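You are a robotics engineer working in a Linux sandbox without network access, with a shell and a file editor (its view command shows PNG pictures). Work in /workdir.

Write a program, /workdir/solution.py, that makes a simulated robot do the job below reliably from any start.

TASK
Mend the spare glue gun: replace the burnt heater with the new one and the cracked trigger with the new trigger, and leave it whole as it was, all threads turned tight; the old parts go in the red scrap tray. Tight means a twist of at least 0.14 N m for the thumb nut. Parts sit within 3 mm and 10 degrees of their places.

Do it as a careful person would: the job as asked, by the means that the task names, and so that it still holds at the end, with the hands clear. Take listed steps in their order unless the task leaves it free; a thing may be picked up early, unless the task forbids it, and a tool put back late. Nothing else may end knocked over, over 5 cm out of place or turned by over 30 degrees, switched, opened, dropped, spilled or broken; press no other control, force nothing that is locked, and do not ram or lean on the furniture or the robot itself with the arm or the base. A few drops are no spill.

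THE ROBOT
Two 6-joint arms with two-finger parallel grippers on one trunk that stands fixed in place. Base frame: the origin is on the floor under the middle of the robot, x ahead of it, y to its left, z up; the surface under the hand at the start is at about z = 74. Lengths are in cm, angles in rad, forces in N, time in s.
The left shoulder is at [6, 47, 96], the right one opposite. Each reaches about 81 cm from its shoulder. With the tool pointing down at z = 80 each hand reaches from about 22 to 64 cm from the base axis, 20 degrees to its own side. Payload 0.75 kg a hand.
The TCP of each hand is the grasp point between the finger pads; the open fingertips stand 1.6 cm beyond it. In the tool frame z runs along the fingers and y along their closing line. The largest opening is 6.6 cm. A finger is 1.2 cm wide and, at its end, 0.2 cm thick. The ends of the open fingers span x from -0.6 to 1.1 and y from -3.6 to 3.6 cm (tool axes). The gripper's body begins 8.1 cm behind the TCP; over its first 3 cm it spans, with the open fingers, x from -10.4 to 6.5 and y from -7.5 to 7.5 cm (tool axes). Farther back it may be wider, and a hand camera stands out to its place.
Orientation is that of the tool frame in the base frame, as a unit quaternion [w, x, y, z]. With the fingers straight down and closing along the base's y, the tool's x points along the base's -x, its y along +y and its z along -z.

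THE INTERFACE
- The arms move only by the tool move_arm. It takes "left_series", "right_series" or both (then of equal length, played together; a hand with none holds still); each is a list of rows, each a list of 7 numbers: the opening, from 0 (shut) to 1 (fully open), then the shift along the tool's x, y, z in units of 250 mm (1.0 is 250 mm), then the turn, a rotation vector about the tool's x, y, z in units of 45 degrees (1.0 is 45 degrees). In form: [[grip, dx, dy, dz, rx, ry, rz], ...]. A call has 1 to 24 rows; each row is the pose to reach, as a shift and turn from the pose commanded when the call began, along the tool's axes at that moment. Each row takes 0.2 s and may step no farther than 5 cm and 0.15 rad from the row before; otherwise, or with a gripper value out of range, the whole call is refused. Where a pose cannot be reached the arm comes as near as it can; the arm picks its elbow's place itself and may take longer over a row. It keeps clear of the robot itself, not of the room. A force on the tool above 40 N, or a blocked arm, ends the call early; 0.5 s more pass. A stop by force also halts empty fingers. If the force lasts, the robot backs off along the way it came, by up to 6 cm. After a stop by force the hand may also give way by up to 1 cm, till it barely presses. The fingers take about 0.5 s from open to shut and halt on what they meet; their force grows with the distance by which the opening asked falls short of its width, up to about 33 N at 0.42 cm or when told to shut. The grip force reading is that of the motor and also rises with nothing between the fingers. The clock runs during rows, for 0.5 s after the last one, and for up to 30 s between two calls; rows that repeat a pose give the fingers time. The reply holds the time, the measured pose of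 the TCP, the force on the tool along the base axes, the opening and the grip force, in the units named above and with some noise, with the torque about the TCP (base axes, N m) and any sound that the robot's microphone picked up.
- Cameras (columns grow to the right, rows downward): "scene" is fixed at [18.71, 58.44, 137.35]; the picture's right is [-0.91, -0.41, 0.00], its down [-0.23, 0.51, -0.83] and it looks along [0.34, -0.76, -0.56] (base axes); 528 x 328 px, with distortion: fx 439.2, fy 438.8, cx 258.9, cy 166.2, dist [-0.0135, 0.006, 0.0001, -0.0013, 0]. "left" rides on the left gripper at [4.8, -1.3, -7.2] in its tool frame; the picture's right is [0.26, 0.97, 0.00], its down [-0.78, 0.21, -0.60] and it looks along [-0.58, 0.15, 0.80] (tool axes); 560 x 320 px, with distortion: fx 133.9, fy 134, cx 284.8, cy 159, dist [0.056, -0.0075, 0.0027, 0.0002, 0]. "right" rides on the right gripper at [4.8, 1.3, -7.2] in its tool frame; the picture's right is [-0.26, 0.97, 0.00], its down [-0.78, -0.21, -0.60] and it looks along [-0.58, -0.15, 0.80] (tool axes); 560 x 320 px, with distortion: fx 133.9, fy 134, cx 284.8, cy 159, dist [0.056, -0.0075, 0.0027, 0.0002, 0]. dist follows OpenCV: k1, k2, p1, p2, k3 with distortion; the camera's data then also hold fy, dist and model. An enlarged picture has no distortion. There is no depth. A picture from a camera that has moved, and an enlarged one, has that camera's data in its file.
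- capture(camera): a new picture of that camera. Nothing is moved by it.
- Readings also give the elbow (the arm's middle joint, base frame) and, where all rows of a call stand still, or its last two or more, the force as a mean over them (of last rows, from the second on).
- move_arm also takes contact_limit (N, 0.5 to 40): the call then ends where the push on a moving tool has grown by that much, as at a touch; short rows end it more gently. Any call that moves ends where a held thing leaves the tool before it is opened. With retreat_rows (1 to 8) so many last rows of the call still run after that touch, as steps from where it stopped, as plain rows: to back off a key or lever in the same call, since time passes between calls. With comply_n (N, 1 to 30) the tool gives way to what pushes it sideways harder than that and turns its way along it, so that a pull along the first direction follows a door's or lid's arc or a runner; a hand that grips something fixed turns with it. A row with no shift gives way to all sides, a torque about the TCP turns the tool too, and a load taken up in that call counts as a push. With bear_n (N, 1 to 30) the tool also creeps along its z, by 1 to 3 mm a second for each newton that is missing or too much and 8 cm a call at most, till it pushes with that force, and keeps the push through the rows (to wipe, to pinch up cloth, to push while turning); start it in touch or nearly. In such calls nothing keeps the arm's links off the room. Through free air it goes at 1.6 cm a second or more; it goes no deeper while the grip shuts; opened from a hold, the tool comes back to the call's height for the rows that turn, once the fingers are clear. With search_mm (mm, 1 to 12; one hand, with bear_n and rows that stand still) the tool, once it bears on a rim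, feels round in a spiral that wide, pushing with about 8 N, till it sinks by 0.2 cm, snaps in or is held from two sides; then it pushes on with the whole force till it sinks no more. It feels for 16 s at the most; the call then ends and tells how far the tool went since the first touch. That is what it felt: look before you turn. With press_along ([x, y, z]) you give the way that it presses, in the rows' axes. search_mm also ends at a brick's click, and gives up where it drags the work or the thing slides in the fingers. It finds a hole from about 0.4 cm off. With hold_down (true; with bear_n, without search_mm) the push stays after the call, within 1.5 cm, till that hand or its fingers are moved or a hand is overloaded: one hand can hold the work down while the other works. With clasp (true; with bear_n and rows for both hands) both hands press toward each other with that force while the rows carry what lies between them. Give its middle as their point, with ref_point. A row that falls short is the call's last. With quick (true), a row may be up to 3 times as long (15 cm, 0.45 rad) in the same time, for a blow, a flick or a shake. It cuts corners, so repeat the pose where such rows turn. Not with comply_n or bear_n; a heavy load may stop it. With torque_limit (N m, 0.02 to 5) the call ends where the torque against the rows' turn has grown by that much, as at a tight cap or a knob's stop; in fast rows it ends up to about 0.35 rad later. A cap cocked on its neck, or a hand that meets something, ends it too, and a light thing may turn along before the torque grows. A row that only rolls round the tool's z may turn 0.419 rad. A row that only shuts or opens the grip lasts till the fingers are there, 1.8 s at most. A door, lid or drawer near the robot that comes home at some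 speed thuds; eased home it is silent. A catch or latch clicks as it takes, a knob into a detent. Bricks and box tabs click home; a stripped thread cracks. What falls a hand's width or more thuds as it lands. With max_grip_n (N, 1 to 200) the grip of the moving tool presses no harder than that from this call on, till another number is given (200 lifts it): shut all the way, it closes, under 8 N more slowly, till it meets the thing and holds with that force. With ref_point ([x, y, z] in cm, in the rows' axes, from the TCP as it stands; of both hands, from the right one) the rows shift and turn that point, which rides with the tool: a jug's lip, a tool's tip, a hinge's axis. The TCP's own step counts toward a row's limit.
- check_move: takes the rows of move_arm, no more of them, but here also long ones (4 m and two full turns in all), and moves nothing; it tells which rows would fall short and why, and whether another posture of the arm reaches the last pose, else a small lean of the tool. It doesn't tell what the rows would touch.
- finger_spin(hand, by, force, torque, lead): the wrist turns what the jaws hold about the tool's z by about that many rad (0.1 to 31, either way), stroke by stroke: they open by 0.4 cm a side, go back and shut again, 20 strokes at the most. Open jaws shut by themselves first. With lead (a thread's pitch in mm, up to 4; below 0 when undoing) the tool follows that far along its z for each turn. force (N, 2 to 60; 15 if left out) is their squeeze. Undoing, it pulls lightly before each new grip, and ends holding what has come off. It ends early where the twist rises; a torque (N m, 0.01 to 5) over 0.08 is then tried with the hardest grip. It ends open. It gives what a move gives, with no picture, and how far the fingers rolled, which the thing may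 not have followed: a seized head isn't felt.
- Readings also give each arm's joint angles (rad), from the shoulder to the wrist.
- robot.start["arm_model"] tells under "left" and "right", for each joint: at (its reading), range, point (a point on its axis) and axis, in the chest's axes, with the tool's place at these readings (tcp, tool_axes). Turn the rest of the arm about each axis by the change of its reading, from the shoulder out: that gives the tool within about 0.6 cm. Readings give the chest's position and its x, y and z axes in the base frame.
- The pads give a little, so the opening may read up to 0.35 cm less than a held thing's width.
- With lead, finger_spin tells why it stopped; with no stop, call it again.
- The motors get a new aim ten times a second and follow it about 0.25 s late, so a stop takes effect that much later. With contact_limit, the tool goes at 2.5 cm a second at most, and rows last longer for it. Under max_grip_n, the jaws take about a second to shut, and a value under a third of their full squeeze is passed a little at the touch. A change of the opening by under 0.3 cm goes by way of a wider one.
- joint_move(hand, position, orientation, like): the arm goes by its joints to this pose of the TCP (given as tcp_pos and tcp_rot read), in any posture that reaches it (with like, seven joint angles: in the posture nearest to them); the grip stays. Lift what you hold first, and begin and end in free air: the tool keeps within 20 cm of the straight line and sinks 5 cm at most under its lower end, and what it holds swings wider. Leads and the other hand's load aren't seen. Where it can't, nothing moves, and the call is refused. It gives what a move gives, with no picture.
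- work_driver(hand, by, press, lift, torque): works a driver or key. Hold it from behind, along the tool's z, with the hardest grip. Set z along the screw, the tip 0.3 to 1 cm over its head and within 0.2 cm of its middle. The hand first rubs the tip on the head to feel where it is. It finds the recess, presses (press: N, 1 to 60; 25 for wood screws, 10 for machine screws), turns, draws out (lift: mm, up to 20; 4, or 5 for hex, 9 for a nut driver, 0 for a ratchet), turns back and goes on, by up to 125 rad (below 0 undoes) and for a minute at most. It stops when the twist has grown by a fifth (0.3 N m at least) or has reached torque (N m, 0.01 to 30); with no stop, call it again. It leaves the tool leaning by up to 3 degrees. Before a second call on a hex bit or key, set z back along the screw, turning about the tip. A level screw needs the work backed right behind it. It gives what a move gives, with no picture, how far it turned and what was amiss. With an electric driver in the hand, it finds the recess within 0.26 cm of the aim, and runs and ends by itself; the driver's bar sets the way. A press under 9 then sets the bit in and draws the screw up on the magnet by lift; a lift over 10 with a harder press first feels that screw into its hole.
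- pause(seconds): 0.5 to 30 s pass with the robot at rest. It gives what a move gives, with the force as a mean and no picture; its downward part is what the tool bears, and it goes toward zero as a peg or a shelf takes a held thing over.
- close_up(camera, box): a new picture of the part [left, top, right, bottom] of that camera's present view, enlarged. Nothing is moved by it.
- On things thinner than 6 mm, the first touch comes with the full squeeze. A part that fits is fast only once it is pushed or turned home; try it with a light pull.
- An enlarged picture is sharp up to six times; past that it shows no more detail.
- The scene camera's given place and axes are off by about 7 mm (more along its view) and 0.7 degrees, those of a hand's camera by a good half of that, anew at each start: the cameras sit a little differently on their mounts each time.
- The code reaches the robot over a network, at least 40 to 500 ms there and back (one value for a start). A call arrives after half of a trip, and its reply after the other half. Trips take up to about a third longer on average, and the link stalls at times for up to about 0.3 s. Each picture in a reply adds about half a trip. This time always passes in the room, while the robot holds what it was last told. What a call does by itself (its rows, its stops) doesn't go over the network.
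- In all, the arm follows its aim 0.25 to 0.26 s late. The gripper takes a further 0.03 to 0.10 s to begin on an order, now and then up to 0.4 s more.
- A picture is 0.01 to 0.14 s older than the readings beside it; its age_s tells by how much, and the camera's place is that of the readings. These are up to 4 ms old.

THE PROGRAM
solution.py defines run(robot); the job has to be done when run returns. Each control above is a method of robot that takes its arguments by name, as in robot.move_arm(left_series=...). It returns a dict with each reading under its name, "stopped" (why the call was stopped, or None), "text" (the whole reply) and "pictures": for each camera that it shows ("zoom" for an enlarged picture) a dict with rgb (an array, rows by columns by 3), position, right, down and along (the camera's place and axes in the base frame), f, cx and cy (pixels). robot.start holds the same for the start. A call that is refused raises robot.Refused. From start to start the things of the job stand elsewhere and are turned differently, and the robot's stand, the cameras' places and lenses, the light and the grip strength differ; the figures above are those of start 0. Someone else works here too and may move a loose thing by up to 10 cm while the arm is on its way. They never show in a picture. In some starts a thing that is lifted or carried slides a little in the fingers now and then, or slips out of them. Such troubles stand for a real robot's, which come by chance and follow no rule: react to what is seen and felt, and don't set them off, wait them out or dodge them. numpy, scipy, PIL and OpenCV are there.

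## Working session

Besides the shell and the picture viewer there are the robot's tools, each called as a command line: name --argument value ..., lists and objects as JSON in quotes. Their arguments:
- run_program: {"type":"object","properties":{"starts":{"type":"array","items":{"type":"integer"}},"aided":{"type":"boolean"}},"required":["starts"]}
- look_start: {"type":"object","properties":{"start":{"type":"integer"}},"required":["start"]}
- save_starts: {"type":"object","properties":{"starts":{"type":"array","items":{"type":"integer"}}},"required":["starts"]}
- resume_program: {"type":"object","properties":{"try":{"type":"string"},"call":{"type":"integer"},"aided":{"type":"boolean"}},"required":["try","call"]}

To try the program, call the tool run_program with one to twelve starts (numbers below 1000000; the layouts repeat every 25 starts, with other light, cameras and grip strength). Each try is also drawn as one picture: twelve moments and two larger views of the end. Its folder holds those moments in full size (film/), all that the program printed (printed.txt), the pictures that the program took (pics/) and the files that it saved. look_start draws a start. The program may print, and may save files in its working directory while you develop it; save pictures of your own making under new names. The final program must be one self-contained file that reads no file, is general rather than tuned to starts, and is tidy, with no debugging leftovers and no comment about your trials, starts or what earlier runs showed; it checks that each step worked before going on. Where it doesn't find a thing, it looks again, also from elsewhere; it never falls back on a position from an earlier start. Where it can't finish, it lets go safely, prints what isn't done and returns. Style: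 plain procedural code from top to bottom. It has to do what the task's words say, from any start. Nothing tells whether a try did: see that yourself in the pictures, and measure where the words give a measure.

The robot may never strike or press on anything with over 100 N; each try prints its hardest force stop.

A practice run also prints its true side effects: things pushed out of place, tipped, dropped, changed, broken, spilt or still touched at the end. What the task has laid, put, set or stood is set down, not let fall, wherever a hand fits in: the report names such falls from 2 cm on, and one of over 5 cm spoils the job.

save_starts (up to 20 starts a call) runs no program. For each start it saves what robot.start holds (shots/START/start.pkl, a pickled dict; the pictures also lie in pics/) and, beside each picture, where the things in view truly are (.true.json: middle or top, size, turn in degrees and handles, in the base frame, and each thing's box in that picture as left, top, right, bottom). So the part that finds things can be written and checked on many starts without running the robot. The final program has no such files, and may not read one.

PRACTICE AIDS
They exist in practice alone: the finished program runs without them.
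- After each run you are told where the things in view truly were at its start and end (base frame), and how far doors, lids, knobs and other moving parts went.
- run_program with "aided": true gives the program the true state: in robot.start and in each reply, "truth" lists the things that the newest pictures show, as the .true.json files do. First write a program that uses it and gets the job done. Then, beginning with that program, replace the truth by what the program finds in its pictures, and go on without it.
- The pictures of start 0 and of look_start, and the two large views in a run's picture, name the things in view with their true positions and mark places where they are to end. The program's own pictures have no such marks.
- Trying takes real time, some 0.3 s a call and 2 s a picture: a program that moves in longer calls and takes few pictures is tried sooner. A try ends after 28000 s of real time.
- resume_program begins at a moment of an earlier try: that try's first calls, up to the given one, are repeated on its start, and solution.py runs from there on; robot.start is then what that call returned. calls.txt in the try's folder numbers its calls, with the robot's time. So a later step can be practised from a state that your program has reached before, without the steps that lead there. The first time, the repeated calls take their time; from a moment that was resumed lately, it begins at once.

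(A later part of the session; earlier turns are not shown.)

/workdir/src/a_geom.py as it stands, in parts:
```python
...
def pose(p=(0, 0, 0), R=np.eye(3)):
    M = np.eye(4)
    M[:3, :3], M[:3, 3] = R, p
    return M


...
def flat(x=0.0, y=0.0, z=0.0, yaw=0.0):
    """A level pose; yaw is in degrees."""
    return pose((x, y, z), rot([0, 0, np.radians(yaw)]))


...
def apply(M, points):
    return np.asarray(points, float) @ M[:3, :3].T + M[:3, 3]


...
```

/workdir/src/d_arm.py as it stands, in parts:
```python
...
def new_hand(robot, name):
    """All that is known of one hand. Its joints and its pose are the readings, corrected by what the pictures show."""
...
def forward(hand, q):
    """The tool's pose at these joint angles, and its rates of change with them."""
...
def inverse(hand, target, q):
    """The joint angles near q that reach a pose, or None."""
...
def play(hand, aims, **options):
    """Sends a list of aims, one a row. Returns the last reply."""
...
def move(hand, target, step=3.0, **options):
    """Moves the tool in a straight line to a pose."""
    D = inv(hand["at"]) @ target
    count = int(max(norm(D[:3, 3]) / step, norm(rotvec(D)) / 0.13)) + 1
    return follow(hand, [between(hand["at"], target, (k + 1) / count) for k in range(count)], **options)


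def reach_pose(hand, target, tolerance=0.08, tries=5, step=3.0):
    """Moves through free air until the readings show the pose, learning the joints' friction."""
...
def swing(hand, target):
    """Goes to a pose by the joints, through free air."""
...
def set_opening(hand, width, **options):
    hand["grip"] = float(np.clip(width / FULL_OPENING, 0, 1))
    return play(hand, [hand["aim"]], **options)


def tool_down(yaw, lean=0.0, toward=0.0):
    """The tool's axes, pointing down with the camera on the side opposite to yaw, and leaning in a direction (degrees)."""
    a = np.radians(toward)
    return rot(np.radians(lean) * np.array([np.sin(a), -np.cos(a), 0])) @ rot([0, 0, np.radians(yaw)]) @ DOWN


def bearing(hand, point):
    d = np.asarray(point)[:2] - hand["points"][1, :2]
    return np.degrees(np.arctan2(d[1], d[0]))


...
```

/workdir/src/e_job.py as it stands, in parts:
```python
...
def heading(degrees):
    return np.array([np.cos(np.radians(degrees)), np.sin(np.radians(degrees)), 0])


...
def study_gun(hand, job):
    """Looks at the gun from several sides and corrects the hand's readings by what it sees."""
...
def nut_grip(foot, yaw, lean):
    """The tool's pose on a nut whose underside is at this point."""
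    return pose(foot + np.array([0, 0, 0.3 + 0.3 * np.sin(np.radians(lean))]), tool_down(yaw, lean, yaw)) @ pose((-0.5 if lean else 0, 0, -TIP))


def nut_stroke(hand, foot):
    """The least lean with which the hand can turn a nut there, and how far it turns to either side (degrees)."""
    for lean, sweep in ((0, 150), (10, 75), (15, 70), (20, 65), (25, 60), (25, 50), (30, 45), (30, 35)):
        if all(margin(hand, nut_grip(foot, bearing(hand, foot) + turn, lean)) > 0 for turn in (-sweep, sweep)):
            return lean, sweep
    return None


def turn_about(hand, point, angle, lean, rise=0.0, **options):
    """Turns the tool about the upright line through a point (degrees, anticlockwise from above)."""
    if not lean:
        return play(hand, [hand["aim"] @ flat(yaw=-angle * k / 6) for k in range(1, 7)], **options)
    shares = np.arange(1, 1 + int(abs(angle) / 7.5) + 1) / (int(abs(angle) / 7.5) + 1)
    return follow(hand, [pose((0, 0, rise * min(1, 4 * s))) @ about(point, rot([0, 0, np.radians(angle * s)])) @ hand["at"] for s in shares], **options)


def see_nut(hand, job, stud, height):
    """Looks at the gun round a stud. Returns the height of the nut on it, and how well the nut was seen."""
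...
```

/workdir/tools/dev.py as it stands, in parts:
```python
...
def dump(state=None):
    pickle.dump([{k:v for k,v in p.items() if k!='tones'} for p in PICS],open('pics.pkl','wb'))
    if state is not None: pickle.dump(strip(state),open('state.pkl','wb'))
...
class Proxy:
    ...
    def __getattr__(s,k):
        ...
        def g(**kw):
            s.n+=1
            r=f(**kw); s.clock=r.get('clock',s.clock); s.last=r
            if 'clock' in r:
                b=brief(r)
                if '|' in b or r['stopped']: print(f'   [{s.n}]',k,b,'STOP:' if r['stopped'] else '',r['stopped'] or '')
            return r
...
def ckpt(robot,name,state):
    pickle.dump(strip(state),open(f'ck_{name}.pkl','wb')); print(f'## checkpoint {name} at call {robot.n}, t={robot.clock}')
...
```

View /workdir/runs/012_start0/film.png

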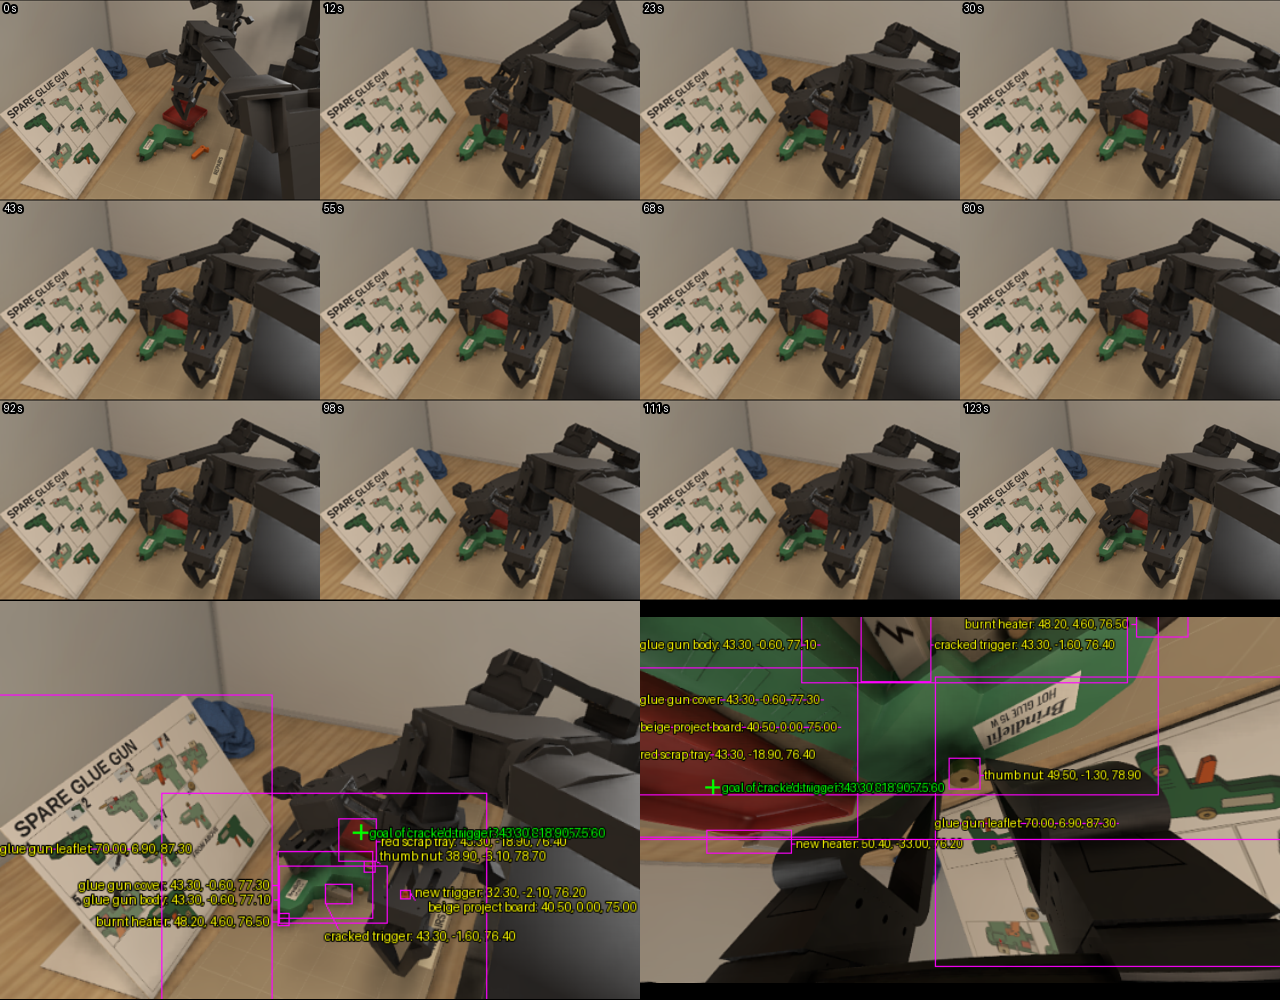

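```bash
cd /workdir && python3 - <<'E'
s=open('tools/dev.py').read()
s=s.replace("""            r=f(**kw); s.clock=r.get('clock',s.clock); s.last=r
""","""            t=time.time(); c=s.clock; r=f(**kw); s.clock=r.get('clock',s.clock); s.last=r
            open('times.txt','a').write(f'{s.n} {k} sim {s.clock-c:.1f} real {time.time()-t:.1f} at {time.time()%10000:.0f} open {r.get("right_opening")}\\n')
""")
open('tools/dev.py','w').write(s)
E
cat > solution.py <<'E'
exec(open('/workdir/tools/dev.py').read())
def run(robot):
    robot=Proxy(robot)
    H={n:new_hand(robot,n) for n in('left','right')}
    L,R=H['left'],H['right']
    b=[t for t in robot.start['truth'] if t['name']=='glue gun body'][0]
    job={'hands':[L,R],'gun':flat(*b['centre'][:2],75.2,b['yaw']),'gun shape':GUN,'H':H}
    try:
        swing(L,pose([25,25,100],tool_down(0)))
        study_gun(R,job); ckpt(robot,'trued',job)
        hand=R; stud=STUDS[1]; z=NUT_SEAT
        foot=apply(job['gun'],(*stud,z)); lean,sweep=nut_stroke(hand,foot); az=bearing(hand,foot); print(lean,sweep)
        hand['grip']=3.2/FULL_OPENING
        reach_pose(hand,pose((0,0,2.5))@nut_grip(foot,az-sweep,lean),.15,3)
        z,_=see_nut(hand,job,stud,z)
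        for i in range(2):
            t=time.time()
            foot=apply(job['gun'],(*stud,z)); T=nut_grip(foot,az-sweep,lean)
            reach_pose(hand,T,.12,3,step=.7); 
            z,_=see_nut(hand,job,stud,z); foot=apply(job['gun'],(*stud,z))
            err=lambda yaw:(hand['at'][:3,3]-nut_grip(foot,yaw,lean)[:3,3]).round(2)
            print(i,'err',err(az-sweep))
            set_opening(hand,0,max_grip_n=20 if i==0 else 8); o=hand['opening']; e1=err(az-sweep)
            r=turn_about(hand,foot,2*sweep,lean)
            print('   open',o,hand['opening'],e1,err(az+sweep),r['right_contact_force'],r['right_moment'])
            set_opening(hand,3.2)
            turn_about(hand,foot,-2*sweep,lean); print('   back',err(az-sweep),'real',time.time()-t,robot.clock)
    finally: dump()
E
```

```text
(no output)
```

run_program --starts '[1,2,3,5,7,11]' --aided true

```text
start 1: the program ran to its end; ended at 57 s after 33 calls; force stops 0; side effects: gun cover is still touched; picture: runs/013_start1/film.png
truly, at the start (base frame, cm): new heater middle [52.1, -20.8, 76.2], turned 36.0 degrees; new trigger middle [54.4, -2.9, 76.2], turned -179.0 degrees; glue gun cover middle [43.2, -0.7, 77.3], turned -90.0 degrees; thumb nut middle [49.4, -1.5, 78.7], turned -90.0 degrees; thumb nut middle [38.8, -6.2, 78.7], turned -90.0 degrees; burnt heater middle [48.2, 4.4, 76.5], turned -90.0 degrees; cracked trigger middle [43.2, -1.6, 76.4], turned -90.0 degrees; red scrap tray top [36.5, -22.9, 75.6], turned 154.0 degrees; red scrap tray middle [36.5, -22.9, 76.4], turned -26.0 degrees; glue gun body middle [43.2, -0.8, 77.1], turned -90.0 degrees; beige project board middle [40.5, 0.0, 75.0], turned -90.0 degrees
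truly, at the end (base frame, cm): new heater middle [52.1, -20.7, 76.2], turned 36.0 degrees; new trigger middle [54.4, -2.9, 76.2], turned -179.0 degrees; glue gun cover middle [43.3, -0.7, 77.3], turned -90.0 degrees; thumb nut middle [49.5, -1.4, 78.7], turned -90.0 degrees; thumb nut middle [38.9, -6.1, 78.8], turned 133.0 degrees; burnt heater middle [48.2, 4.5, 76.5], turned -90.0 degrees; cracked trigger middle [43.2, -1.6, 76.4], turned -90.0 degrees; red scrap tray top [36.5, -22.9, 75.6], turned 154.0 degrees; beige project board middle [40.5, 0.0, 75.0], turned -90.0 degrees; glue gun body middle [43.3, -0.7, 77.1], turned -90.0 degrees; red scrap tray middle [36.5, -22.9, 76.4], turned -26.0 degrees; glue gun leaflet middle [72.5, 0.7, 87.3], turned -88.0 degrees
   view [42.54  0.62 75.54] rv[  2.8   2.5 -89.1] 0.91
   view [42.72  0.52 75.55] rv[  2.7   2.3 -89. ] 0.83
   view [42.91 -0.03 75.68] rv[  2.6   1.5 -89.8] 0.83
   view [42.87  0.16 75.71] rv[  3.    2.4 -89.6] 0.88
   view [42.68  0.76 75.62] rv[  3.1   2.8 -88.9] 0.84
   view [42.6   0.33 75.55] rv[  2.7   2.7 -89.4] 0.91
   trued [42.71 -1.42 75.19] rv[ -0.   -0.  -90.9] 0.025075243706608727 [ 0.    0.21 -0.15 -2.    2.82  2.05] [ 4.54  1.17 -6.88] rv[-25.6 -33.6 100.5]
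## checkpoint trued at call 14, t=18.6
0 150
   gun [42.77 -1.47 75.15] rv[ -0.1   0.2 -91. ] 0.93 nut [ 5.453 -4.439  2.912] 0.84
   gun [42.8  -1.46 75.15] rv[ -0.2   0.4 -91. ] 0.89 nut [ 5.457 -4.458  2.902] 0.82
0 err [ 0.02 -0.02 -0.18]
   open 1.89 1.89 [-0.18  0.06 -0.2 ] [-0.18  0.04 -0.17] [-2.6, -2.4, 4.7] [0.03, -0.09, -0.01]
   back [-0.4  -0.15 -0.21] real 90.89767408370972 42.6
   gun [42.83 -1.37 75.15] rv[ -0.4   0.5 -91.2] 0.89 nut [ 5.457 -4.459  2.963] 0.8
1 err [ 0.16 -0.12 -0.1 ]
   open 1.89 1.79 [-0.03 -0.09 -0.12] [-0.03  0.05 -0.12] [-1.4, 0.8, 4.7] [-0.07, 0.02, -0.03]
   back [ 0.19 -0.08 -0.22] real 65.84191703796387 57.0

start 2: the program ran to its end; ended at 67 s after 34 calls; force stops 0; side effects: none; picture: runs/013_start2/film.png
truly, at the start (base frame, cm): new heater middle [52.5, -28.1, 76.2], turned 6.0 degrees; new trigger middle [49.5, -35.3, 76.2], turned -57.0 degrees; glue gun cover middle [43.3, -0.7, 77.3], turned -90.0 degrees; thumb nut middle [49.4, -1.5, 78.7], turned -90.0 degrees; thumb nut middle [38.8, -6.2, 78.7], turned -90.0 degrees; burnt heater middle [48.2, 4.4, 76.5], turned -90.0 degrees; cracked trigger middle [43.2, -1.6, 76.4], turned -90.0 degrees; red scrap tray top [36.0, -18.8, 75.6], turned 157.0 degrees; beige project board middle [40.5, 0.0, 75.0], turned -90.0 degrees; glue gun body middle [43.3, -0.7, 77.1], turned -90.0 degrees; red scrap tray middle [36.0, -18.8, 76.4], turned -23.0 degrees; glue gun leaflet middle [71.2, -6.6, 87.3], turned -89.0 degrees
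truly, at the end (base frame, cm): new heater middle [52.5, -28.1, 76.2], turned 6.0 degrees; new trigger middle [49.5, -35.3, 76.2], turned -57.0 degrees; glue gun cover middle [43.2, -0.8, 77.3], turned -90.0 degrees; thumb nut middle [49.3, -1.6, 78.7], turned -90.0 degrees; thumb nut middle [38.7, -6.3, 78.8], turned 128.0 degrees; burnt heater middle [48.1, 4.4, 76.5], turned -90.0 degrees; cracked trigger middle [43.1, -1.7, 76.4], turned -90.0 degrees; red scrap tray top [36.0, -18.8, 75.6], turned 157.0 degrees; beige project board middle [40.5, 0.0, 75.0], turned -90.0 degrees; glue gun body middle [43.2, -0.8, 77.1], turned -90.0 degrees; red scrap tray middle [36.0, -18.8, 76.4], turned -23.0 degrees; glue gun leaflet middle [71.2, -6.6, 87.3], turned -89.0 degrees
   view [42.99 -0.07 75.29] rv[  1.3   1.9 -90.9] 0.91
   view [42.94  0.04 75.33] rv[  1.3   1.6 -90.9] 0.84
   view [43.17 -0.34 75.43] rv[  1.    1.6 -91.4] 0.86
   view [43.11 -0.41 75.36] rv[  1.4   2.3 -91.3] 0.87
   view [42.88 -0.06 75.36] rv[  1.5   2.1 -90.8] 0.86
   view [43.13 -0.28 75.31] rv[  1.3   2.  -91.2] 0.9
   trued [43.29 -1.18 74.93] rv[ -0.   -0.  -91.1] 0.024695938929889697 [-0.    0.49 -0.43 -1.65  1.36  0.39] [ 4.72  1.2  -7.12] rv[-25.7 -33.6 100.9]
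## checkpoint trued at call 14, t=22.1
0 150
   gun [43.31 -1.3  74.9 ] rv[ -0.1   0.2 -91.2] 0.93 nut [ 5.454 -4.452  2.888] 0.85
   gun [43.32 -1.29 74.93] rv[ -0.3   0.3 -91.3] 0.9 nut [ 5.455 -4.462  2.89 ] 0.81
0 err [ 0.   -0.01 -0.07]
   open 1.91 1.9 [ 0.05 -0.07 -0.03] [-0.01 -0.09  0.06] [2.7, 2.2, 0.2] [0.09, -0.04, 0.04]
   back [ 0.08 -0.05  0.21] real 63.84863519668579 49.9
   gun [43.3  -1.31 74.9 ] rv[ -0.4   0.4 -90.9] 0.91 nut [ 5.455 -4.471  2.957] 0.75
1 err [-0.08  0.08 -0.05]
   open 1.92 1.8 [ 0.02  0.2  -0.04] [ 0.28  0.08 -0.13] [1.2, 0.3, 0.1] [-0.01, 0.07, -0.03]
   back [-0.02  0.15 -0.17] real 68.49357748031616 66.9

start 3: the program ran to its end; ended at 61 s after 31 calls; force stops 0; side effects: gun cover is still touched; gun nut1 is still touched; picture: runs/013_start3/film.png
truly, at the start (base frame, cm): new heater middle [31.4, -11.2, 76.2], turned 89.0 degrees; new trigger middle [53.2, -18.2, 76.2], turned 135.0 degrees; glue gun cover middle [43.3, -0.7, 77.3], turned -90.0 degrees; thumb nut middle [49.4, -1.5, 78.7], turned -90.0 degrees; thumb nut middle [38.8, -6.2, 78.7], turned -90.0 degrees; burnt heater middle [48.2, 4.4, 76.5], turned -90.0 degrees; cracked trigger middle [43.2, -1.6, 76.4], turned -90.0 degrees; red scrap tray top [33.5, -28.5, 75.6], turned 90.0 degrees; beige project board middle [40.5, 0.0, 75.0], turned -90.0 degrees; red scrap tray middle [33.5, -28.5, 76.4], turned -90.0 degrees; glue gun body middle [43.3, -0.7, 77.1], turned -90.0 degrees; glue gun leaflet middle [71.9, 3.8, 87.3], turned -82.0 degrees
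truly, at the end (base frame, cm): new heater middle [31.4, -11.2, 76.2], turned 89.0 degrees; new trigger middle [53.2, -18.2, 76.2], turned 135.0 degrees; glue gun cover middle [45.0, 0.8, 78.0], turned -76.0 degrees; thumb nut middle [51.1, 1.5, 79.5], turned -76.0 degrees; thumb nut middle [42.0, -5.6, 78.9], turned 128.0 degrees; burnt heater middle [48.5, 7.0, 77.8], turned -77.0 degrees; cracked trigger middle [45.2, -0.1, 77.1], turned -74.0 degrees; red scrap tray top [33.5, -28.5, 75.6], turned 90.0 degrees; beige project board middle [40.5, 0.0, 75.0], turned -90.0 degrees; glue gun body middle [45.0, 0.8, 77.8], turned -76.0 degrees; red scrap tray middle [33.5, -28.5, 76.4], turned -90.0 degrees; glue gun leaflet middle [71.9, 3.8, 87.3], turned -82.0 degrees
   view [43.93 -0.4  74.87] rv[  2.2  -4.3 -88.1] 0.89
   view [44.07 -0.46 74.91] rv[  2.1  -4.5 -88.1] 0.83
   view [43.51 -0.33 74.97] rv[  1.8  -4.5 -87.4] 0.8
   view [43.5  -0.24 74.99] rv[  2.3  -3.9 -87.3] 0.86
   view [44.02 -0.33 74.93] rv[  2.6  -4.3 -87.9] 0.86
   view [43.6  -0.35 74.9 ] rv[  2.1  -4.1 -87.7] 0.88
   trued [41.69  0.28 75.09] rv[  0.    0.  -89.8] 0.02511185675931173 [ 0.   -0.09 -0.28  4.11  1.94  1.05] [ 4.54  0.85 -7.22] rv[-25.8 -33.9 100.7]
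## checkpoint trued at call 14, t=19.6
0 150
   gun [41.78  0.14 75.02] rv[ -0.    0.1 -89.9] 0.91 nut [ 5.452 -4.443  2.893] 0.83
   gun [41.85  0.12 75.04] rv[ -0.1   0.2 -90. ] 0.88 nut [ 5.455 -4.452  2.893] 0.82
0 err [-0.02  0.03 -0.17]
   open 1.9 1.9 [-0.15  0.08 -0.15] [-0.19  0.08 -0.12] [-0.6, -1.5, 5.8] [0.08, 0.04, -0.05]
   back [-1.46  1.4  -0.04] real 108.55206966400146 42.4
   gun [41.79 -0.08 75.19] rv[ -0.4   0.3 -89.4] 0.47 nut [ 5.451 -4.44   3.141] 0.25
1 err [-1.33  1.25 -0.12]
   open 0.0 0.0 [-0.53  0.8   0.15] [-1.46  0.4  -0.1 ] [-9.2, -1.2, 6.2] [-0.09, 0.02, -0.01]
   back [-0.26 -0.02 -0.17] real 101.83036828041077 60.4

start 5: the program ran to its end; ended at 50 s after 28 calls; force stops 0; side effects: none; picture: runs/013_start5/film.png
truly, at the start (base frame, cm): new heater middle [60.0, -25.2, 76.2], turned 92.0 degrees; new trigger middle [48.9, -19.0, 76.2], turned -29.0 degrees; glue gun cover middle [48.2, -5.7, 77.3], turned -90.0 degrees; thumb nut middle [54.4, -6.5, 78.7], turned -90.0 degrees; thumb nut middle [43.8, -11.2, 78.7], turned -90.0 degrees; burnt heater middle [53.2, -0.6, 76.5], turned -90.0 degrees; cracked trigger middle [48.2, -6.6, 76.4], turned -90.0 degrees; red scrap tray top [36.4, -24.0, 75.6], turned 86.0 degrees; red scrap tray middle [36.4, -24.0, 76.4], turned -94.0 degrees; glue gun body middle [48.2, -5.8, 77.1], turned -90.0 degrees; beige project board middle [45.5, -5.0, 75.0], turned -90.0 degrees
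truly, at the end (base frame, cm): new heater middle [60.0, -25.2, 76.2], turned 92.0 degrees; new trigger middle [48.9, -19.0, 76.2], turned -29.0 degrees; glue gun cover middle [48.2, -5.8, 77.3], turned -90.0 degrees; thumb nut middle [54.4, -6.5, 78.7], turned -90.0 degrees; thumb nut middle [43.8, -11.3, 78.8], turned 108.0 degrees; burnt heater middle [53.1, -0.7, 76.5], turned -90.0 degrees; cracked trigger middle [48.1, -6.7, 76.4], turned -90.0 degrees; red scrap tray top [36.4, -24.0, 75.6], turned 86.0 degrees; beige project board middle [45.5, -5.0, 75.0], turned -90.0 degrees; glue gun body middle [48.2, -5.8, 77.1], turned -90.0 degrees; red scrap tray middle [36.4, -24.0, 76.4], turned -94.0 degrees; glue gun leaflet middle [76.6, -0.2, 87.3], turned -83.0 degrees
   view [48.16 -6.57 74.87] rv[ -2.3   0.  -88.8] 0.9
   view [48.2  -6.61 74.88] rv[ -2.3  -0.3 -88.7] 0.86
   view [48.48 -6.72 74.78] rv[ -2.4  -0.9 -89. ] 0.88
   view [48.44 -6.62 74.76] rv[ -2.   -0.4 -88.8] 0.85
   view [48.22 -6.52 74.86] rv[ -2.2  -0.2 -88.8] 0.88
   view [48.3  -6.52 74.87] rv[ -2.3   0.1 -88.8] 0.88
   trued [49.14 -5.81 75.1 ] rv[ -0.   -0.  -90.8] 0.01934652319531747 [-0.    0.09 -0.36  0.05 -1.74  1.99] [ 4.87  1.14 -7.57] rv[-25.5 -33.4 101.1]
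## checkpoint trued at call 14, t=16.8
0 150
   gun [49.22 -5.89 75.07] rv[  0.    0.1 -90.9] 0.95 nut [ 5.451 -4.446  2.935] 0.82
   gun [49.26 -5.93 75.1 ] rv[ -0.    0.2 -91. ] 0.89 nut [ 5.451 -4.452  2.943] 0.82
0 err [ 0.07  0.06 -0.08]
   open 1.83 1.77 [-0.07  0.03 -0.19] [-0.14  0.02 -0.19] [-1.2, -1.6, 8.0] [0.08, -0.13, -0.01]
   back [-0.48  0.48 -0.22] real 81.34862089157104 37.1
   gun [49.22 -5.99 75.09] rv[ -0.1   0.3 -90.8] 0.9 nut [ 5.45  -4.453  2.998] 0.83
1 err [ 0.08  0.07 -0.25]
   open 1.94 1.94 [-0.02  0.02 -0.24] [-0.1   0.08 -0.13] [1.0, 2.1, 0.1] [0.1, -0.07, -0.03]
   back [-0.11 -0.11 -0.14] real 63.88045144081116 49.8

start 7: the program ran to its end; ended at 57 s after 33 calls; force stops 0; side effects: none; picture: runs/013_start7/film.png
truly, at the start (base frame, cm): new heater middle [51.9, -22.7, 76.2], turned 51.0 degrees; new trigger middle [36.7, -14.9, 76.2], turned -34.0 degrees; glue gun cover middle [43.2, -0.7, 77.3], turned -90.0 degrees; thumb nut middle [49.4, -1.5, 78.7], turned -90.0 degrees; thumb nut middle [38.8, -6.2, 78.7], turned -90.0 degrees; burnt heater middle [48.2, 4.4, 76.5], turned -90.0 degrees; cracked trigger middle [43.2, -1.6, 76.4], turned -90.0 degrees; red scrap tray top [33.5, -28.5, 75.6], turned 90.0 degrees; red scrap tray middle [33.5, -28.5, 76.4], turned -90.0 degrees; beige project board middle [40.5, 0.0, 75.0], turned -90.0 degrees; glue gun body middle [43.2, -0.8, 77.1], turned -90.0 degrees; glue gun leaflet middle [70.9, 4.5, 87.3], turned -82.0 degrees
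truly, at the end (base frame, cm): new heater middle [51.9, -22.7, 76.2], turned 51.0 degrees; new trigger middle [36.7, -14.9, 76.2], turned -34.0 degrees; glue gun cover middle [43.3, -0.7, 77.3], turned -90.0 degrees; thumb nut middle [49.5, -1.4, 78.7], turned -90.0 degrees; thumb nut middle [38.9, -6.2, 78.8], turned 116.0 degrees; burnt heater middle [48.2, 4.5, 76.5], turned -90.0 degrees; cracked trigger middle [43.3, -1.6, 76.4], turned -90.0 degrees; red scrap tray top [33.5, -28.5, 75.6], turned 90.0 degrees; beige project board middle [40.5, 0.0, 75.0], turned -90.0 degrees; glue gun body middle [43.3, -0.7, 77.1], turned -90.0 degrees; red scrap tray middle [33.5, -28.5, 76.4], turned -90.0 degrees; glue gun leaflet middle [70.9, 4.5, 87.3], turned -82.0 degrees
   view [43.19 -0.14 75.2 ] rv[  1.6  -0.5 -89.1] 0.92
   view [43.32 -0.11 75.24] rv[  1.6  -0.5 -89.1] 0.84
   view [43.28 -0.3  75.3 ] rv[  1.4  -1.  -89.2] 0.85
   view [43.19 -0.22 75.26] rv[  1.6  -0.3 -89. ] 0.89
   view [43.2  -0.03 75.25] rv[  1.8  -0.3 -89. ] 0.85
   view [43.12 -0.22 75.2 ] rv[  1.4  -0.3 -89.1] 0.92
   trued [42.56 -0.67 75.02] rv[ -0.   -0.  -90.4] 0.019726029213162178 [-0.   -0.14  0.45  0.51  1.09  1.18] [ 4.53  0.83 -7.3 ] rv[-26.  -33.9 100.7]
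## checkpoint trued at call 14, t=18.0
0 150
   gun [42.58 -0.74 74.98] rv[ -0.1   0.2 -90.4] 0.94 nut [ 5.462 -4.44   2.882] 0.83
   gun [42.61 -0.76 74.99] rv[ -0.1   0.2 -90.5] 0.93 nut [ 5.457 -4.451  2.898] 0.78
0 err [ 0.02  0.03 -0.21]
   open 1.91 1.9 [-0.01 -0.02 -0.17] [-0.03 -0.05 -0.07] [2.5, 3.1, -0.3] [0.17, -0.01, -0.01]
   back [-0.   -0.11 -0.03] real 70.0274887084961 41.7
   gun [42.62 -0.77 75.01] rv[ -0.2   0.3 -89.9] 0.94 nut [ 5.454 -4.458  2.968] 0.79
1 err [ 0.04  0.12 -0.21]
   open 1.94 1.8 [-0.05  0.08 -0.19] [ 0.06  0.19 -0.2 ] [0.9, 2.1, 1.0] [-0.07, 0.08, -0.03]
   back [-0.11  0.18 -0.19] real 73.39975214004517 56.8

start 11: the program ran to its end; ended at 56 s after 30 calls; force stops 0; side effects: none; picture: runs/013_start11/film.png
truly, at the start (base frame, cm): new heater middle [43.4, -11.5, 76.2], turned 80.0 degrees; new trigger middle [48.1, -36.4, 75.0], turned 6.0 degrees; glue gun cover middle [33.2, -5.7, 77.3], turned -90.0 degrees; thumb nut middle [39.4, -6.5, 78.7], turned -90.0 degrees; thumb nut middle [28.8, -11.2, 78.7], turned -90.0 degrees; burnt heater middle [38.2, -0.6, 76.5], turned -90.0 degrees; cracked trigger middle [33.2, -6.6, 76.4], turned -90.0 degrees; red scrap tray top [33.2, -29.4, 75.6], turned -14.0 degrees; red scrap tray middle [33.2, -29.4, 76.4], turned 166.0 degrees; beige project board middle [30.5, -5.0, 75.0], turned -90.0 degrees; glue gun body middle [33.2, -5.8, 77.1], turned -90.0 degrees; glue gun leaflet middle [59.8, 4.8, 87.3], turned -91.0 degrees
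truly, at the end (base frame, cm): new heater middle [43.4, -11.5, 76.2], turned 80.0 degrees; new trigger middle [48.1, -36.4, 75.0], turned 6.0 degrees; glue gun cover middle [33.3, -5.7, 77.3], turned -90.0 degrees; thumb nut middle [39.5, -6.4, 78.7], turned -90.0 degrees; thumb nut middle [28.9, -11.1, 78.8], turned 136.0 degrees; burnt heater middle [38.2, -0.5, 76.5], turned -90.0 degrees; cracked trigger middle [33.2, -6.6, 76.4], turned -90.0 degrees; red scrap tray top [33.2, -29.4, 75.6], turned -14.0 degrees; beige project board middle [30.5, -5.0, 75.0], turned -90.0 degrees; glue gun body middle [33.3, -5.7, 77.1], turned -90.0 degrees; red scrap tray middle [33.2, -29.4, 76.4], turned 166.0 degrees; glue gun leaflet middle [59.8, 4.8, 87.3], turned -91.0 degrees
   view [35.12 -6.33 74.76] rv[  1.8  -8.7 -85. ] 0.93
   view [35.24 -6.26 74.8 ] rv[  1.6  -8.1 -85.1] 0.82
   view [34.32 -5.91 74.82] rv[  1.2  -8.2 -83.9] 0.92
   view [34.17 -5.79 74.69] rv[  1.7  -7.  -83.7] 0.84
   view [35.06 -6.16 74.82] rv[  1.9  -7.9 -85. ] 0.85
   view [34.44 -6.   74.69] rv[  1.5  -7.8 -84.2] 0.91
   trued [31.29 -4.15 75.38] rv[  0.    0.  -88.7] 0.0446164311356983 [ 0.   -0.98  0.57  7.9   0.47  0.95] [ 5.27  1.04 -7.22] rv[-26.  -33.2 100.8]
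## checkpoint trued at call 14, t=18.5
0 150
   gun [31.43 -4.35 75.25] rv[  0.    0.2 -88.8] 0.92 nut [ 5.454 -4.446  2.899] 0.85
   gun [31.49 -4.36 75.29] rv[ -0.1   0.2 -89. ] 0.92 nut [ 5.453 -4.455  2.912] 0.81
0 err [-0.1  -0.04 -0.18]
   open 1.92 1.92 [-0.06 -0.18 -0.14] [-0.18  0.01 -0.1 ] [-1.8, -2.6, 6.7] [0.17, -0.06, -0.01]
   back [-0.31  0.06 -0.14] real 110.67978024482727 41.7
   gun [31.53 -4.28 75.28] rv[ -0.2   0.2 -88.8] 0.89 nut [ 5.454 -4.456  2.972] 0.83
1 err [-0.06 -0.06 -0.18]
   open 1.87 1.86 [-0.07  0.02 -0.01] [-0.11  0.06  0.09] [-0.7, 2.2, -0.2] [-0.09, 0.07, -0.02]
   back [0.13 0.01 0.18] real 45.20998191833496 55.7
```

```bash
cd /workdir; for d in runs/013*; do echo $d; head -1 $d/times.txt; tail -1 $d/times.txt; done; cat runs/013_start1/times.txt
```

```text
runs/013_start1
1 joint_move sim 2.0 real 3.8 at 8628 open 6.6
33 move_arm sim 4.4 real 9.5 at 8867 open 3.2
runs/013_start11
1 joint_move sim 2.1 real 3.8 at 8713 open 6.58
30 move_arm sim 4.5 real 6.3 at 8937 open 3.16
runs/013_start2
1 joint_move sim 2.0 real 4.4 at 8629 open 6.6
34 move_arm sim 4.5 real 10.0 at 8858 open 3.21
runs/013_start3
1 joint_move sim 2.1 real 3.5 at 8712 open 6.57
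31 move_arm sim 4.3 real 23.0 at 8991 open 3.16
runs/013_start5
1 joint_move sim 2.1 real 4.8 at 8630 open 6.58
28 move_arm sim 4.2 real 9.0 at 8854 open 3.15
runs/013_start7
1 joint_move sim 2.2 real 4.3 at 8626 open 6.6
33 move_arm sim 4.3 real 24.5 at 8854 open 3.18
1 joint_move sim 2.0 real 3.8 at 8628 open 6.6
2 joint_move sim 1.7 real 3.2 at 8632 open 6.6
3 close_up sim 0.0 real 4.2 at 8636 open None
4 close_up sim 0.0 real 3.2 at 8639 open None
5 joint_move sim 3.5 real 4.9 at 8644 open 6.6
6 close_up sim 0.0 real 2.9 at 8647 open None
7 joint_move sim 2.4 real 6.0 at 8654 open 6.6
8 close_up sim 0.0 real 2.5 at 8656 open None
9 joint_move sim 2.8 real 7.3 at 8664 open 6.6
10 close_up sim 0.0 real 3.5 at 8668 open None
11 joint_move sim 2.8 real 5.1 at 8673 open 6.6
12 close_up sim 0.0 real 2.6 at 8676 open None
13 joint_move sim 3.4 real 9.1 at 8686 open 6.6
14 close_up sim 0.0 real 3.7 at 8690 open None
15 move_arm sim 6.3 real 11.9 at 8702 open 3.17
16 move_arm sim 1.1 real 3.7 at 8706 open 3.17
17 move_arm sim 1.0 real 1.9 at 8708 open 3.17
18 close_up sim 0.0 real 1.8 at 8710 open None
19 move_arm sim 2.2 real 4.5 at 8715 open 3.17
20 move_arm sim 1.1 real 2.4 at 8717 open 3.17
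21 move_arm sim 1.0 real 3.7 at 8721 open 3.17
22 close_up sim 0.0 real 3.7 at 8724 open None
23 move_arm sim 1.6 real 12.9 at 8737 open 1.89
24 move_arm sim 4.2 real 28.6 at 8766 open 1.89
25 move_arm sim 1.1 real 4.3 at 8770 open 3.21
26 move_arm sim 4.4 real 30.8 at 8801 open 3.21
27 move_arm sim 1.0 real 7.8 at 8809 open 3.21
28 move_arm sim 1.1 real 1.9 at 8811 open 3.21
29 close_up sim 0.0 real 2.2 at 8813 open None
30 move_arm sim 2.1 real 8.6 at 8822 open 1.89
31 move_arm sim 4.8 real 29.8 at 8851 open 1.79
32 move_arm sim 1.0 real 5.9 at 8857 open 3.2
33 move_arm sim 4.4 real 9.5 at 8867 open 3.2
```

```bash
cd /workdir && cat > solution.py <<'E'
exec(open('/workdir/tools/dev.py').read())
def run(robot):
    robot=Proxy(robot)
    H={n:new_hand(robot,n) for n in('left','right')}
    L,R=H['left'],H['right']; hand=R
    swing(L,pose([25,25,100],tool_down(0)))
    T=pose([42,-6,85],tool_down(45)); swing(R,pose((0,0,2))@T)
    def rep(tag,T):
        q=inverse(hand,T,hand['joints']); qa=inverse(hand,hand['aim'],hand['joints'])
        e=hand['at'][:3,3]-T[:3,3]; e=rot([0,0,-np.radians(48.7)])@e
        print(f'{tag:12s}',(e*10).round(1),'aim-q',((qa-hand['joints'])*1000).round(1),'q-want',((hand['joints']-q)*1000).round(1))
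    def settle():
        play(hand,[forward(hand,hand['joints']+hand['lead'].mean(0))[0]])
    for step in (.7,.7,.7,.25,.25,.25,2.5,2.5):
        move(hand,T,step); rep(f'down {step}',T)
        if step==.7: play(hand,[hand['aim']]*4); rep('  wait',T)
        else: settle(); rep('  settle',T)
        U=pose((0,0,2))@T; move(hand,U,step); rep(f'up {step}',U)
    for d in (-.3,-.3,-.2,-.2,-.1,-.1,-.1,.3,.3,.2,.2,.1,.1,-.2,.2,-.2,.2):
        U=pose((0,0,d))@hand['at']; move(hand,U,.7); rep(f'z {d}',U)
    for a in (48.7,138.7):
      for d in (.3,.2,.1,.1,-.2,-.1,-.1,.15,-.15):
        U=pose(heading(a)*d)@hand['at']; move(hand,U,.7); rep(f'{a} {d}',U)
E
```

```text
(no output)
```

run_program --starts '[1,3]'

```text
start 1: the program ran to its end; ended at 83 s after 61 calls; force stops 0; side effects: gun nut1 is still touched; picture: runs/014_start1/film.png
truly, at the start (base frame, cm): new heater middle [52.1, -20.8, 76.2], turned 36.0 degrees; new trigger middle [54.4, -2.9, 76.2], turned -179.0 degrees; glue gun cover middle [43.2, -0.7, 77.3], turned -90.0 degrees; thumb nut middle [49.4, -1.5, 78.7], turned -90.0 degrees; thumb nut middle [38.8, -6.2, 78.7], turned -90.0 degrees; burnt heater middle [48.2, 4.4, 76.5], turned -90.0 degrees; cracked trigger middle [43.2, -1.6, 76.4], turned -90.0 degrees; red scrap tray top [36.5, -22.9, 75.6], turned 154.0 degrees; red scrap tray middle [36.5, -22.9, 76.4], turned -26.0 degrees; glue gun body middle [43.2, -0.8, 77.1], turned -90.0 degrees; beige project board middle [40.5, 0.0, 75.0], turned -90.0 degrees
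truly, at the end (base frame, cm): new heater middle [52.1, -20.8, 76.2], turned 36.0 degrees; new trigger middle [54.4, -2.9, 76.2], turned -179.0 degrees; glue gun cover middle [43.2, -0.8, 77.3], turned -90.0 degrees; thumb nut middle [49.4, -1.5, 78.7], turned -90.0 degrees; thumb nut middle [38.8, -6.2, 78.7], turned -90.0 degrees; burnt heater middle [48.2, 4.4, 76.5], turned -90.0 degrees; cracked trigger middle [43.2, -1.6, 76.4], turned -90.0 degrees; red scrap tray top [36.5, -22.9, 75.6], turned 154.0 degrees; glue gun body middle [43.2, -0.8, 77.1], turned -90.0 degrees; beige project board middle [40.5, 0.0, 75.0], turned -90.0 degrees; red scrap tray middle [36.5, -22.9, 76.4], turned -26.0 degrees; glue gun leaflet middle [72.5, 0.7, 87.3], turned -88.0 degrees
 1.2  2.6 -1.8 -3.   1.1]
z -0.2       [-0.5  0.3 -1.8] aim-q [  1.1  -1.9 -11.3  -1.1   6.    1.7] q-want [ 0.9 -1.1  8.3 -0.9 -9.   1.3]
z 0.2        [-0.6 -0.5 -2. ] aim-q [  3.  -34.   -2.6  -1.9   1.1   3.9] q-want [-1.   4.  -0.4 -0.1  0.9 -0.9]
z -0.2       [-0.3  0.2 -1.8] aim-q [ 1.4 -6.7 -2.5 -1.1 -2.5  2.1] q-want [ 0.6  3.7 -0.5 -0.9 -0.5  0.9]
z 0.2        [-0.4 -0.3 -2.2] aim-q [  1.8 -32.2  -6.7  -0.2   6.9   0.4] q-want [ 0.2  2.2  3.7 -1.8 -4.9  2.6]
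48.7 0.3     [-4.8 -0.8 -4.3] aim-q [  1.8  -1.  -22.8   2.7   6.4   1.2] q-want [ 0.2 -2.  19.8 -4.7 -4.4  1.8]
48.7 0.2     [-1.9  0.1 -0.1] aim-q [  0.6   2.9 -15.    1.5   6.2  -1.5] q-want [ 1.4 -5.9 12.  -3.5 -4.2  4.5]
48.7 0.1     [-1.   0.  -0.1] aim-q [  2.    0.8 -10.7  -2.    5.9   2.9] q-want [ 0.  -3.8  7.7 -0.  -3.9  0.1]
48.7 0.1     [-0.9  0.1  0. ] aim-q [  1.8   0.7 -10.1  -1.9   5.5   4.6] q-want [ 0.2 -3.7  7.1 -0.1 -3.5 -1.6]
48.7 -0.2    [ 2.  -0.1  0.3] aim-q [  2.3 -33.7   9.5  -2.   -3.3   3.3] q-want [-0.3  3.7 -8.5 -0.   0.3 -0.3]
48.7 -0.1    [0.9 0.1 0.1] aim-q [  1.5 -32.1   5.4  -1.1  -3.6   2.3] q-want [ 0.5  2.1 -4.4 -0.9  0.6  0.7]
48.7 -0.1    [ 1. -0.  0.] aim-q [  2.  -33.9   8.5  -2.   -6.6   3.1] q-want [-0.   3.9 -7.5  0.   3.6 -0.1]
48.7 0.15    [-1.6  0.1 -0.3] aim-q [  1.2   1.9 -13.7  -0.2   6.8   1.5] q-want [ 0.8 -4.9 10.7 -1.8 -4.8  1.5]
48.7 -0.15   [ 1.4 -0.1  0.3] aim-q [  2.8 -30.8   3.9  -3.9   0.3   1.8] q-want [-0.8  0.8 -2.9  1.9 -3.3  1.2]
138.7 0.3    [-0.1 -2.9  0.1] aim-q [  7.1 -28.1  -2.2  -0.6   0.2   7.6] q-want [-5.1 -1.9  3.2 -1.4 -3.2 -4.6]
138.7 0.2    [-0.1 -1.9  0.1] aim-q [  5.6 -29.5   0.5  -1.7  -2.9   6.5] q-want [-3.6 -0.5  0.5 -0.3 -0.1 -3.5]
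138.7 0.1    [ 0.  -1.  -0.1] aim-q [  3.8 -30.1   0.9  -1.9  -2.7   4.8] q-want [-1.8  0.1  0.1 -0.1 -0.3 -1.8]
138.7 0.1    [-0.  -1.   0.1] aim-q [  3.8 -29.8   1.   -1.9  -3.2   4.8] q-want [-1.8 -0.2 -0.  -0.1  0.2 -1.8]
138.7 -0.2   [-0.1  1.5  0. ] aim-q [ -4.8 -29.6   0.3  -2.1  -2.7  -3.2] q-want [ 2.8 -0.4  0.7  0.1 -0.3  0.2]
138.7 -0.1   [-0.   0.3 -0.1] aim-q [ -2.5 -30.    0.6  -2.   -2.6  -3.5] q-want [ 0.5 -0.   0.4  0.  -0.4  0.5]
138.7 -0.1   [-0.   0.4  0.1] aim-q [ -2.8 -29.7   0.8  -2.1  -3.1  -3.8] q-want [ 0.8 -0.3  0.2  0.1  0.1  0.8]
138.7 0.15   [-0.1 -0.4  0.1] aim-q [  2.7 -29.6   0.6  -1.9  -3.    3.7] q-want [-0.7 -0.4  0.4 -0.1 -0.  -0.7]
138.7 -0.15  [-0.3  1.7 -0.4] aim-q [ -5.4 -28.2  -3.9  -1.3   1.8  -6.7] q-want [ 3.4 -1.8  4.9 -0.7 -4.8  3.7]

start 3: the program ran to its end; ended at 89 s after 61 calls; force stops 0; side effects: none; picture: runs/014_start3/film.png
truly, at the start (base frame, cm): new heater middle [31.4, -11.2, 76.2], turned 89.0 degrees; new trigger middle [53.2, -18.2, 76.2], turned 135.0 degrees; glue gun cover middle [43.3, -0.7, 77.3], turned -90.0 degrees; thumb nut middle [49.4, -1.5, 78.7], turned -90.0 degrees; thumb nut middle [38.8, -6.2, 78.7], turned -90.0 degrees; burnt heater middle [48.2, 4.4, 76.5], turned -90.0 degrees; cracked trigger middle [43.2, -1.6, 76.4], turned -90.0 degrees; red scrap tray top [33.5, -28.5, 75.6], turned 90.0 degrees; beige project board middle [40.5, 0.0, 75.0], turned -90.0 degrees; red scrap tray middle [33.5, -28.5, 76.4], turned -90.0 degrees; glue gun body middle [43.3, -0.7, 77.1], turned -90.0 degrees; glue gun leaflet middle [71.9, 3.8, 87.3], turned -82.0 degrees
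truly, at the end (base frame, cm): new heater middle [31.4, -11.2, 76.2], turned 89.0 degrees; new trigger middle [53.2, -18.2, 76.2], turned 135.0 degrees; glue gun cover middle [43.2, -0.8, 77.3], turned -90.0 degrees; thumb nut middle [49.3, -1.5, 78.7], turned -90.0 degrees; thumb nut middle [38.7, -6.2, 78.7], turned -90.0 degrees; burnt heater middle [48.1, 4.4, 76.5], turned -90.0 degrees; cracked trigger middle [43.1, -1.6, 76.4], turned -90.0 degrees; glue gun body middle [43.2, -0.8, 77.1], turned -90.0 degrees; beige project board middle [40.5, 0.0, 75.0], turned -90.0 degrees; red scrap tray middle [33.5, -28.5, 76.4], turned -90.0 degrees; glue gun leaflet middle [71.9, 3.8, 87.3], turned -82.0 degrees
-want [ 1.3  2.   7.4 -2.6 -1.3  4.1]
z -0.2       [-0.9  0.4 -4.2] aim-q [  0.9 -11.8  -1.5   2.8  -2.8   1.6] q-want [ 1.1  8.8 -1.5 -0.8 -0.2  1.4]
z 0.2        [-1.5 -0.1 -1.9] aim-q [  1.5 -31.7  -7.    3.8   2.3   1.9] q-want [ 0.5  1.7  4.  -1.8 -0.3  1.1]
z -0.2       [-0.1  0.  -2. ] aim-q [ 3.  -6.4 -3.7 -0.8  0.2  3.2] q-want [-1.   3.4  0.7  2.8 -3.2 -0.2]
z 0.2        [-1.1  0.5 -2.8] aim-q [  1.1 -34.   -5.8   1.8   4.3   2.1] q-want [ 0.9  4.   2.8  0.2 -2.3  0.9]
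48.7 0.3     [-3.6 -0.4 -2.2] aim-q [  2.6  -3.7 -10.6   2.   -3.1   6.2] q-want [-0.6  0.7  7.6 -0.   5.1 -3.2]
48.7 0.2     [-1.7 -0.  -0.1] aim-q [ 1.7 -2.3 -5.2  2.8 -3.6  2.4] q-want [ 0.3 -0.7  2.2 -0.8  5.6  0.6]
48.7 0.1     [-1.  -0.  -0.1] aim-q [  2.    0.5 -10.3   2.    5.8   3. ] q-want [ 0.  -3.5  7.3  0.  -3.8  0. ]
48.7 0.1     [-0.9 -0.  -0. ] aim-q [ 2.   0.2 -9.2  2.   5.   3. ] q-want [ 0.  -3.2  6.2  0.  -3.   0. ]
48.7 -0.2    [1.7 0.1 0.2] aim-q [  2.  -35.7  12.9   1.7  -9.2  -1.4] q-want [  0.    5.7 -11.9   0.3   6.2   4.4]
48.7 -0.1    [ 0.8  0.1 -0. ] aim-q [  3.2 -31.5   4.1  -1.7  -2.8   3.7] q-want [-1.2  1.5 -3.1  3.7 -0.2 -0.7]
48.7 -0.1    [0.9 0.  0.1] aim-q [  2.  -32.9   7.2   2.   -6.2   3. ] q-want [-0.   2.9 -6.2 -0.   3.2  0. ]
48.7 0.15    [-1.6 -0.1 -0.3] aim-q [ 2.5 -2.5 -5.7  0.8 -2.1 -0.5] q-want [-0.5 -0.5  2.7  1.2  4.1  3.5]
48.7 -0.15   [-0.   0.4  0.1] aim-q [  2.3 -26.9  -4.3  -0.9   3.    1.8] q-want [-0.3 -3.1  5.3  2.9 -6.   1.2]
138.7 0.3    [-0.4 -2.7  0. ] aim-q [  7.5 -29.8   0.4   1.2  -4.4   0.6] q-want [-5.5 -0.2  0.6  0.8  1.4  2.4]
138.7 0.2    [-0.2 -1.5 -0. ] aim-q [  4.9 -29.2  -0.5   2.1  -2.3   1.4] q-want [-2.9 -0.8  1.5 -0.1 -0.7  1.6]
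138.7 0.1    [-0.8 -1.  -0.2] aim-q [  5.3 -26.1  -7.4  -1.6   3.3   3.2] q-want [-3.3 -3.9  8.4  3.6 -6.3 -0.2]
138.7 0.1    [-0.2 -0.9 -0.1] aim-q [  4.4 -28.7  -1.8   0.3  -0.6   4.2] q-want [-2.4 -1.3  2.8  1.7 -2.4 -1.2]
138.7 -0.2   [-0.2  1.9 -0.1] aim-q [ -4.  -29.4  -0.6  -3.   -1.9  -3.1] q-want [ 2.  -0.6  1.6  5.  -1.1  0.1]
138.7 -0.1   [-0.2  0.9 -0.1] aim-q [ -2.9 -28.9  -1.5  -0.1  -0.6  -5.7] q-want [ 0.9 -1.1  2.5  2.1 -2.4  2.7]
138.7 -0.1   [-0.1  1.   0. ] aim-q [ -3.9 -29.5   0.1   1.8  -2.5  -4.8] q-want [ 1.9 -0.5  0.9  0.2 -0.5  1.8]
138.7 0.15   [-0.1 -1.5 -0.2] aim-q [  5.1 -27.8  -3.8   1.3   2.3   4.6] q-want [-3.1 -2.2  4.8  0.7 -5.3 -1.6]
138.7 -0.15  [-0.4  1.5 -0. ] aim-q [ -3.4 -27.4  -4.   -2.1   1.2  -4.6] q-want [ 1.4 -2.6  5.   4.1 -4.2  1.6]
```

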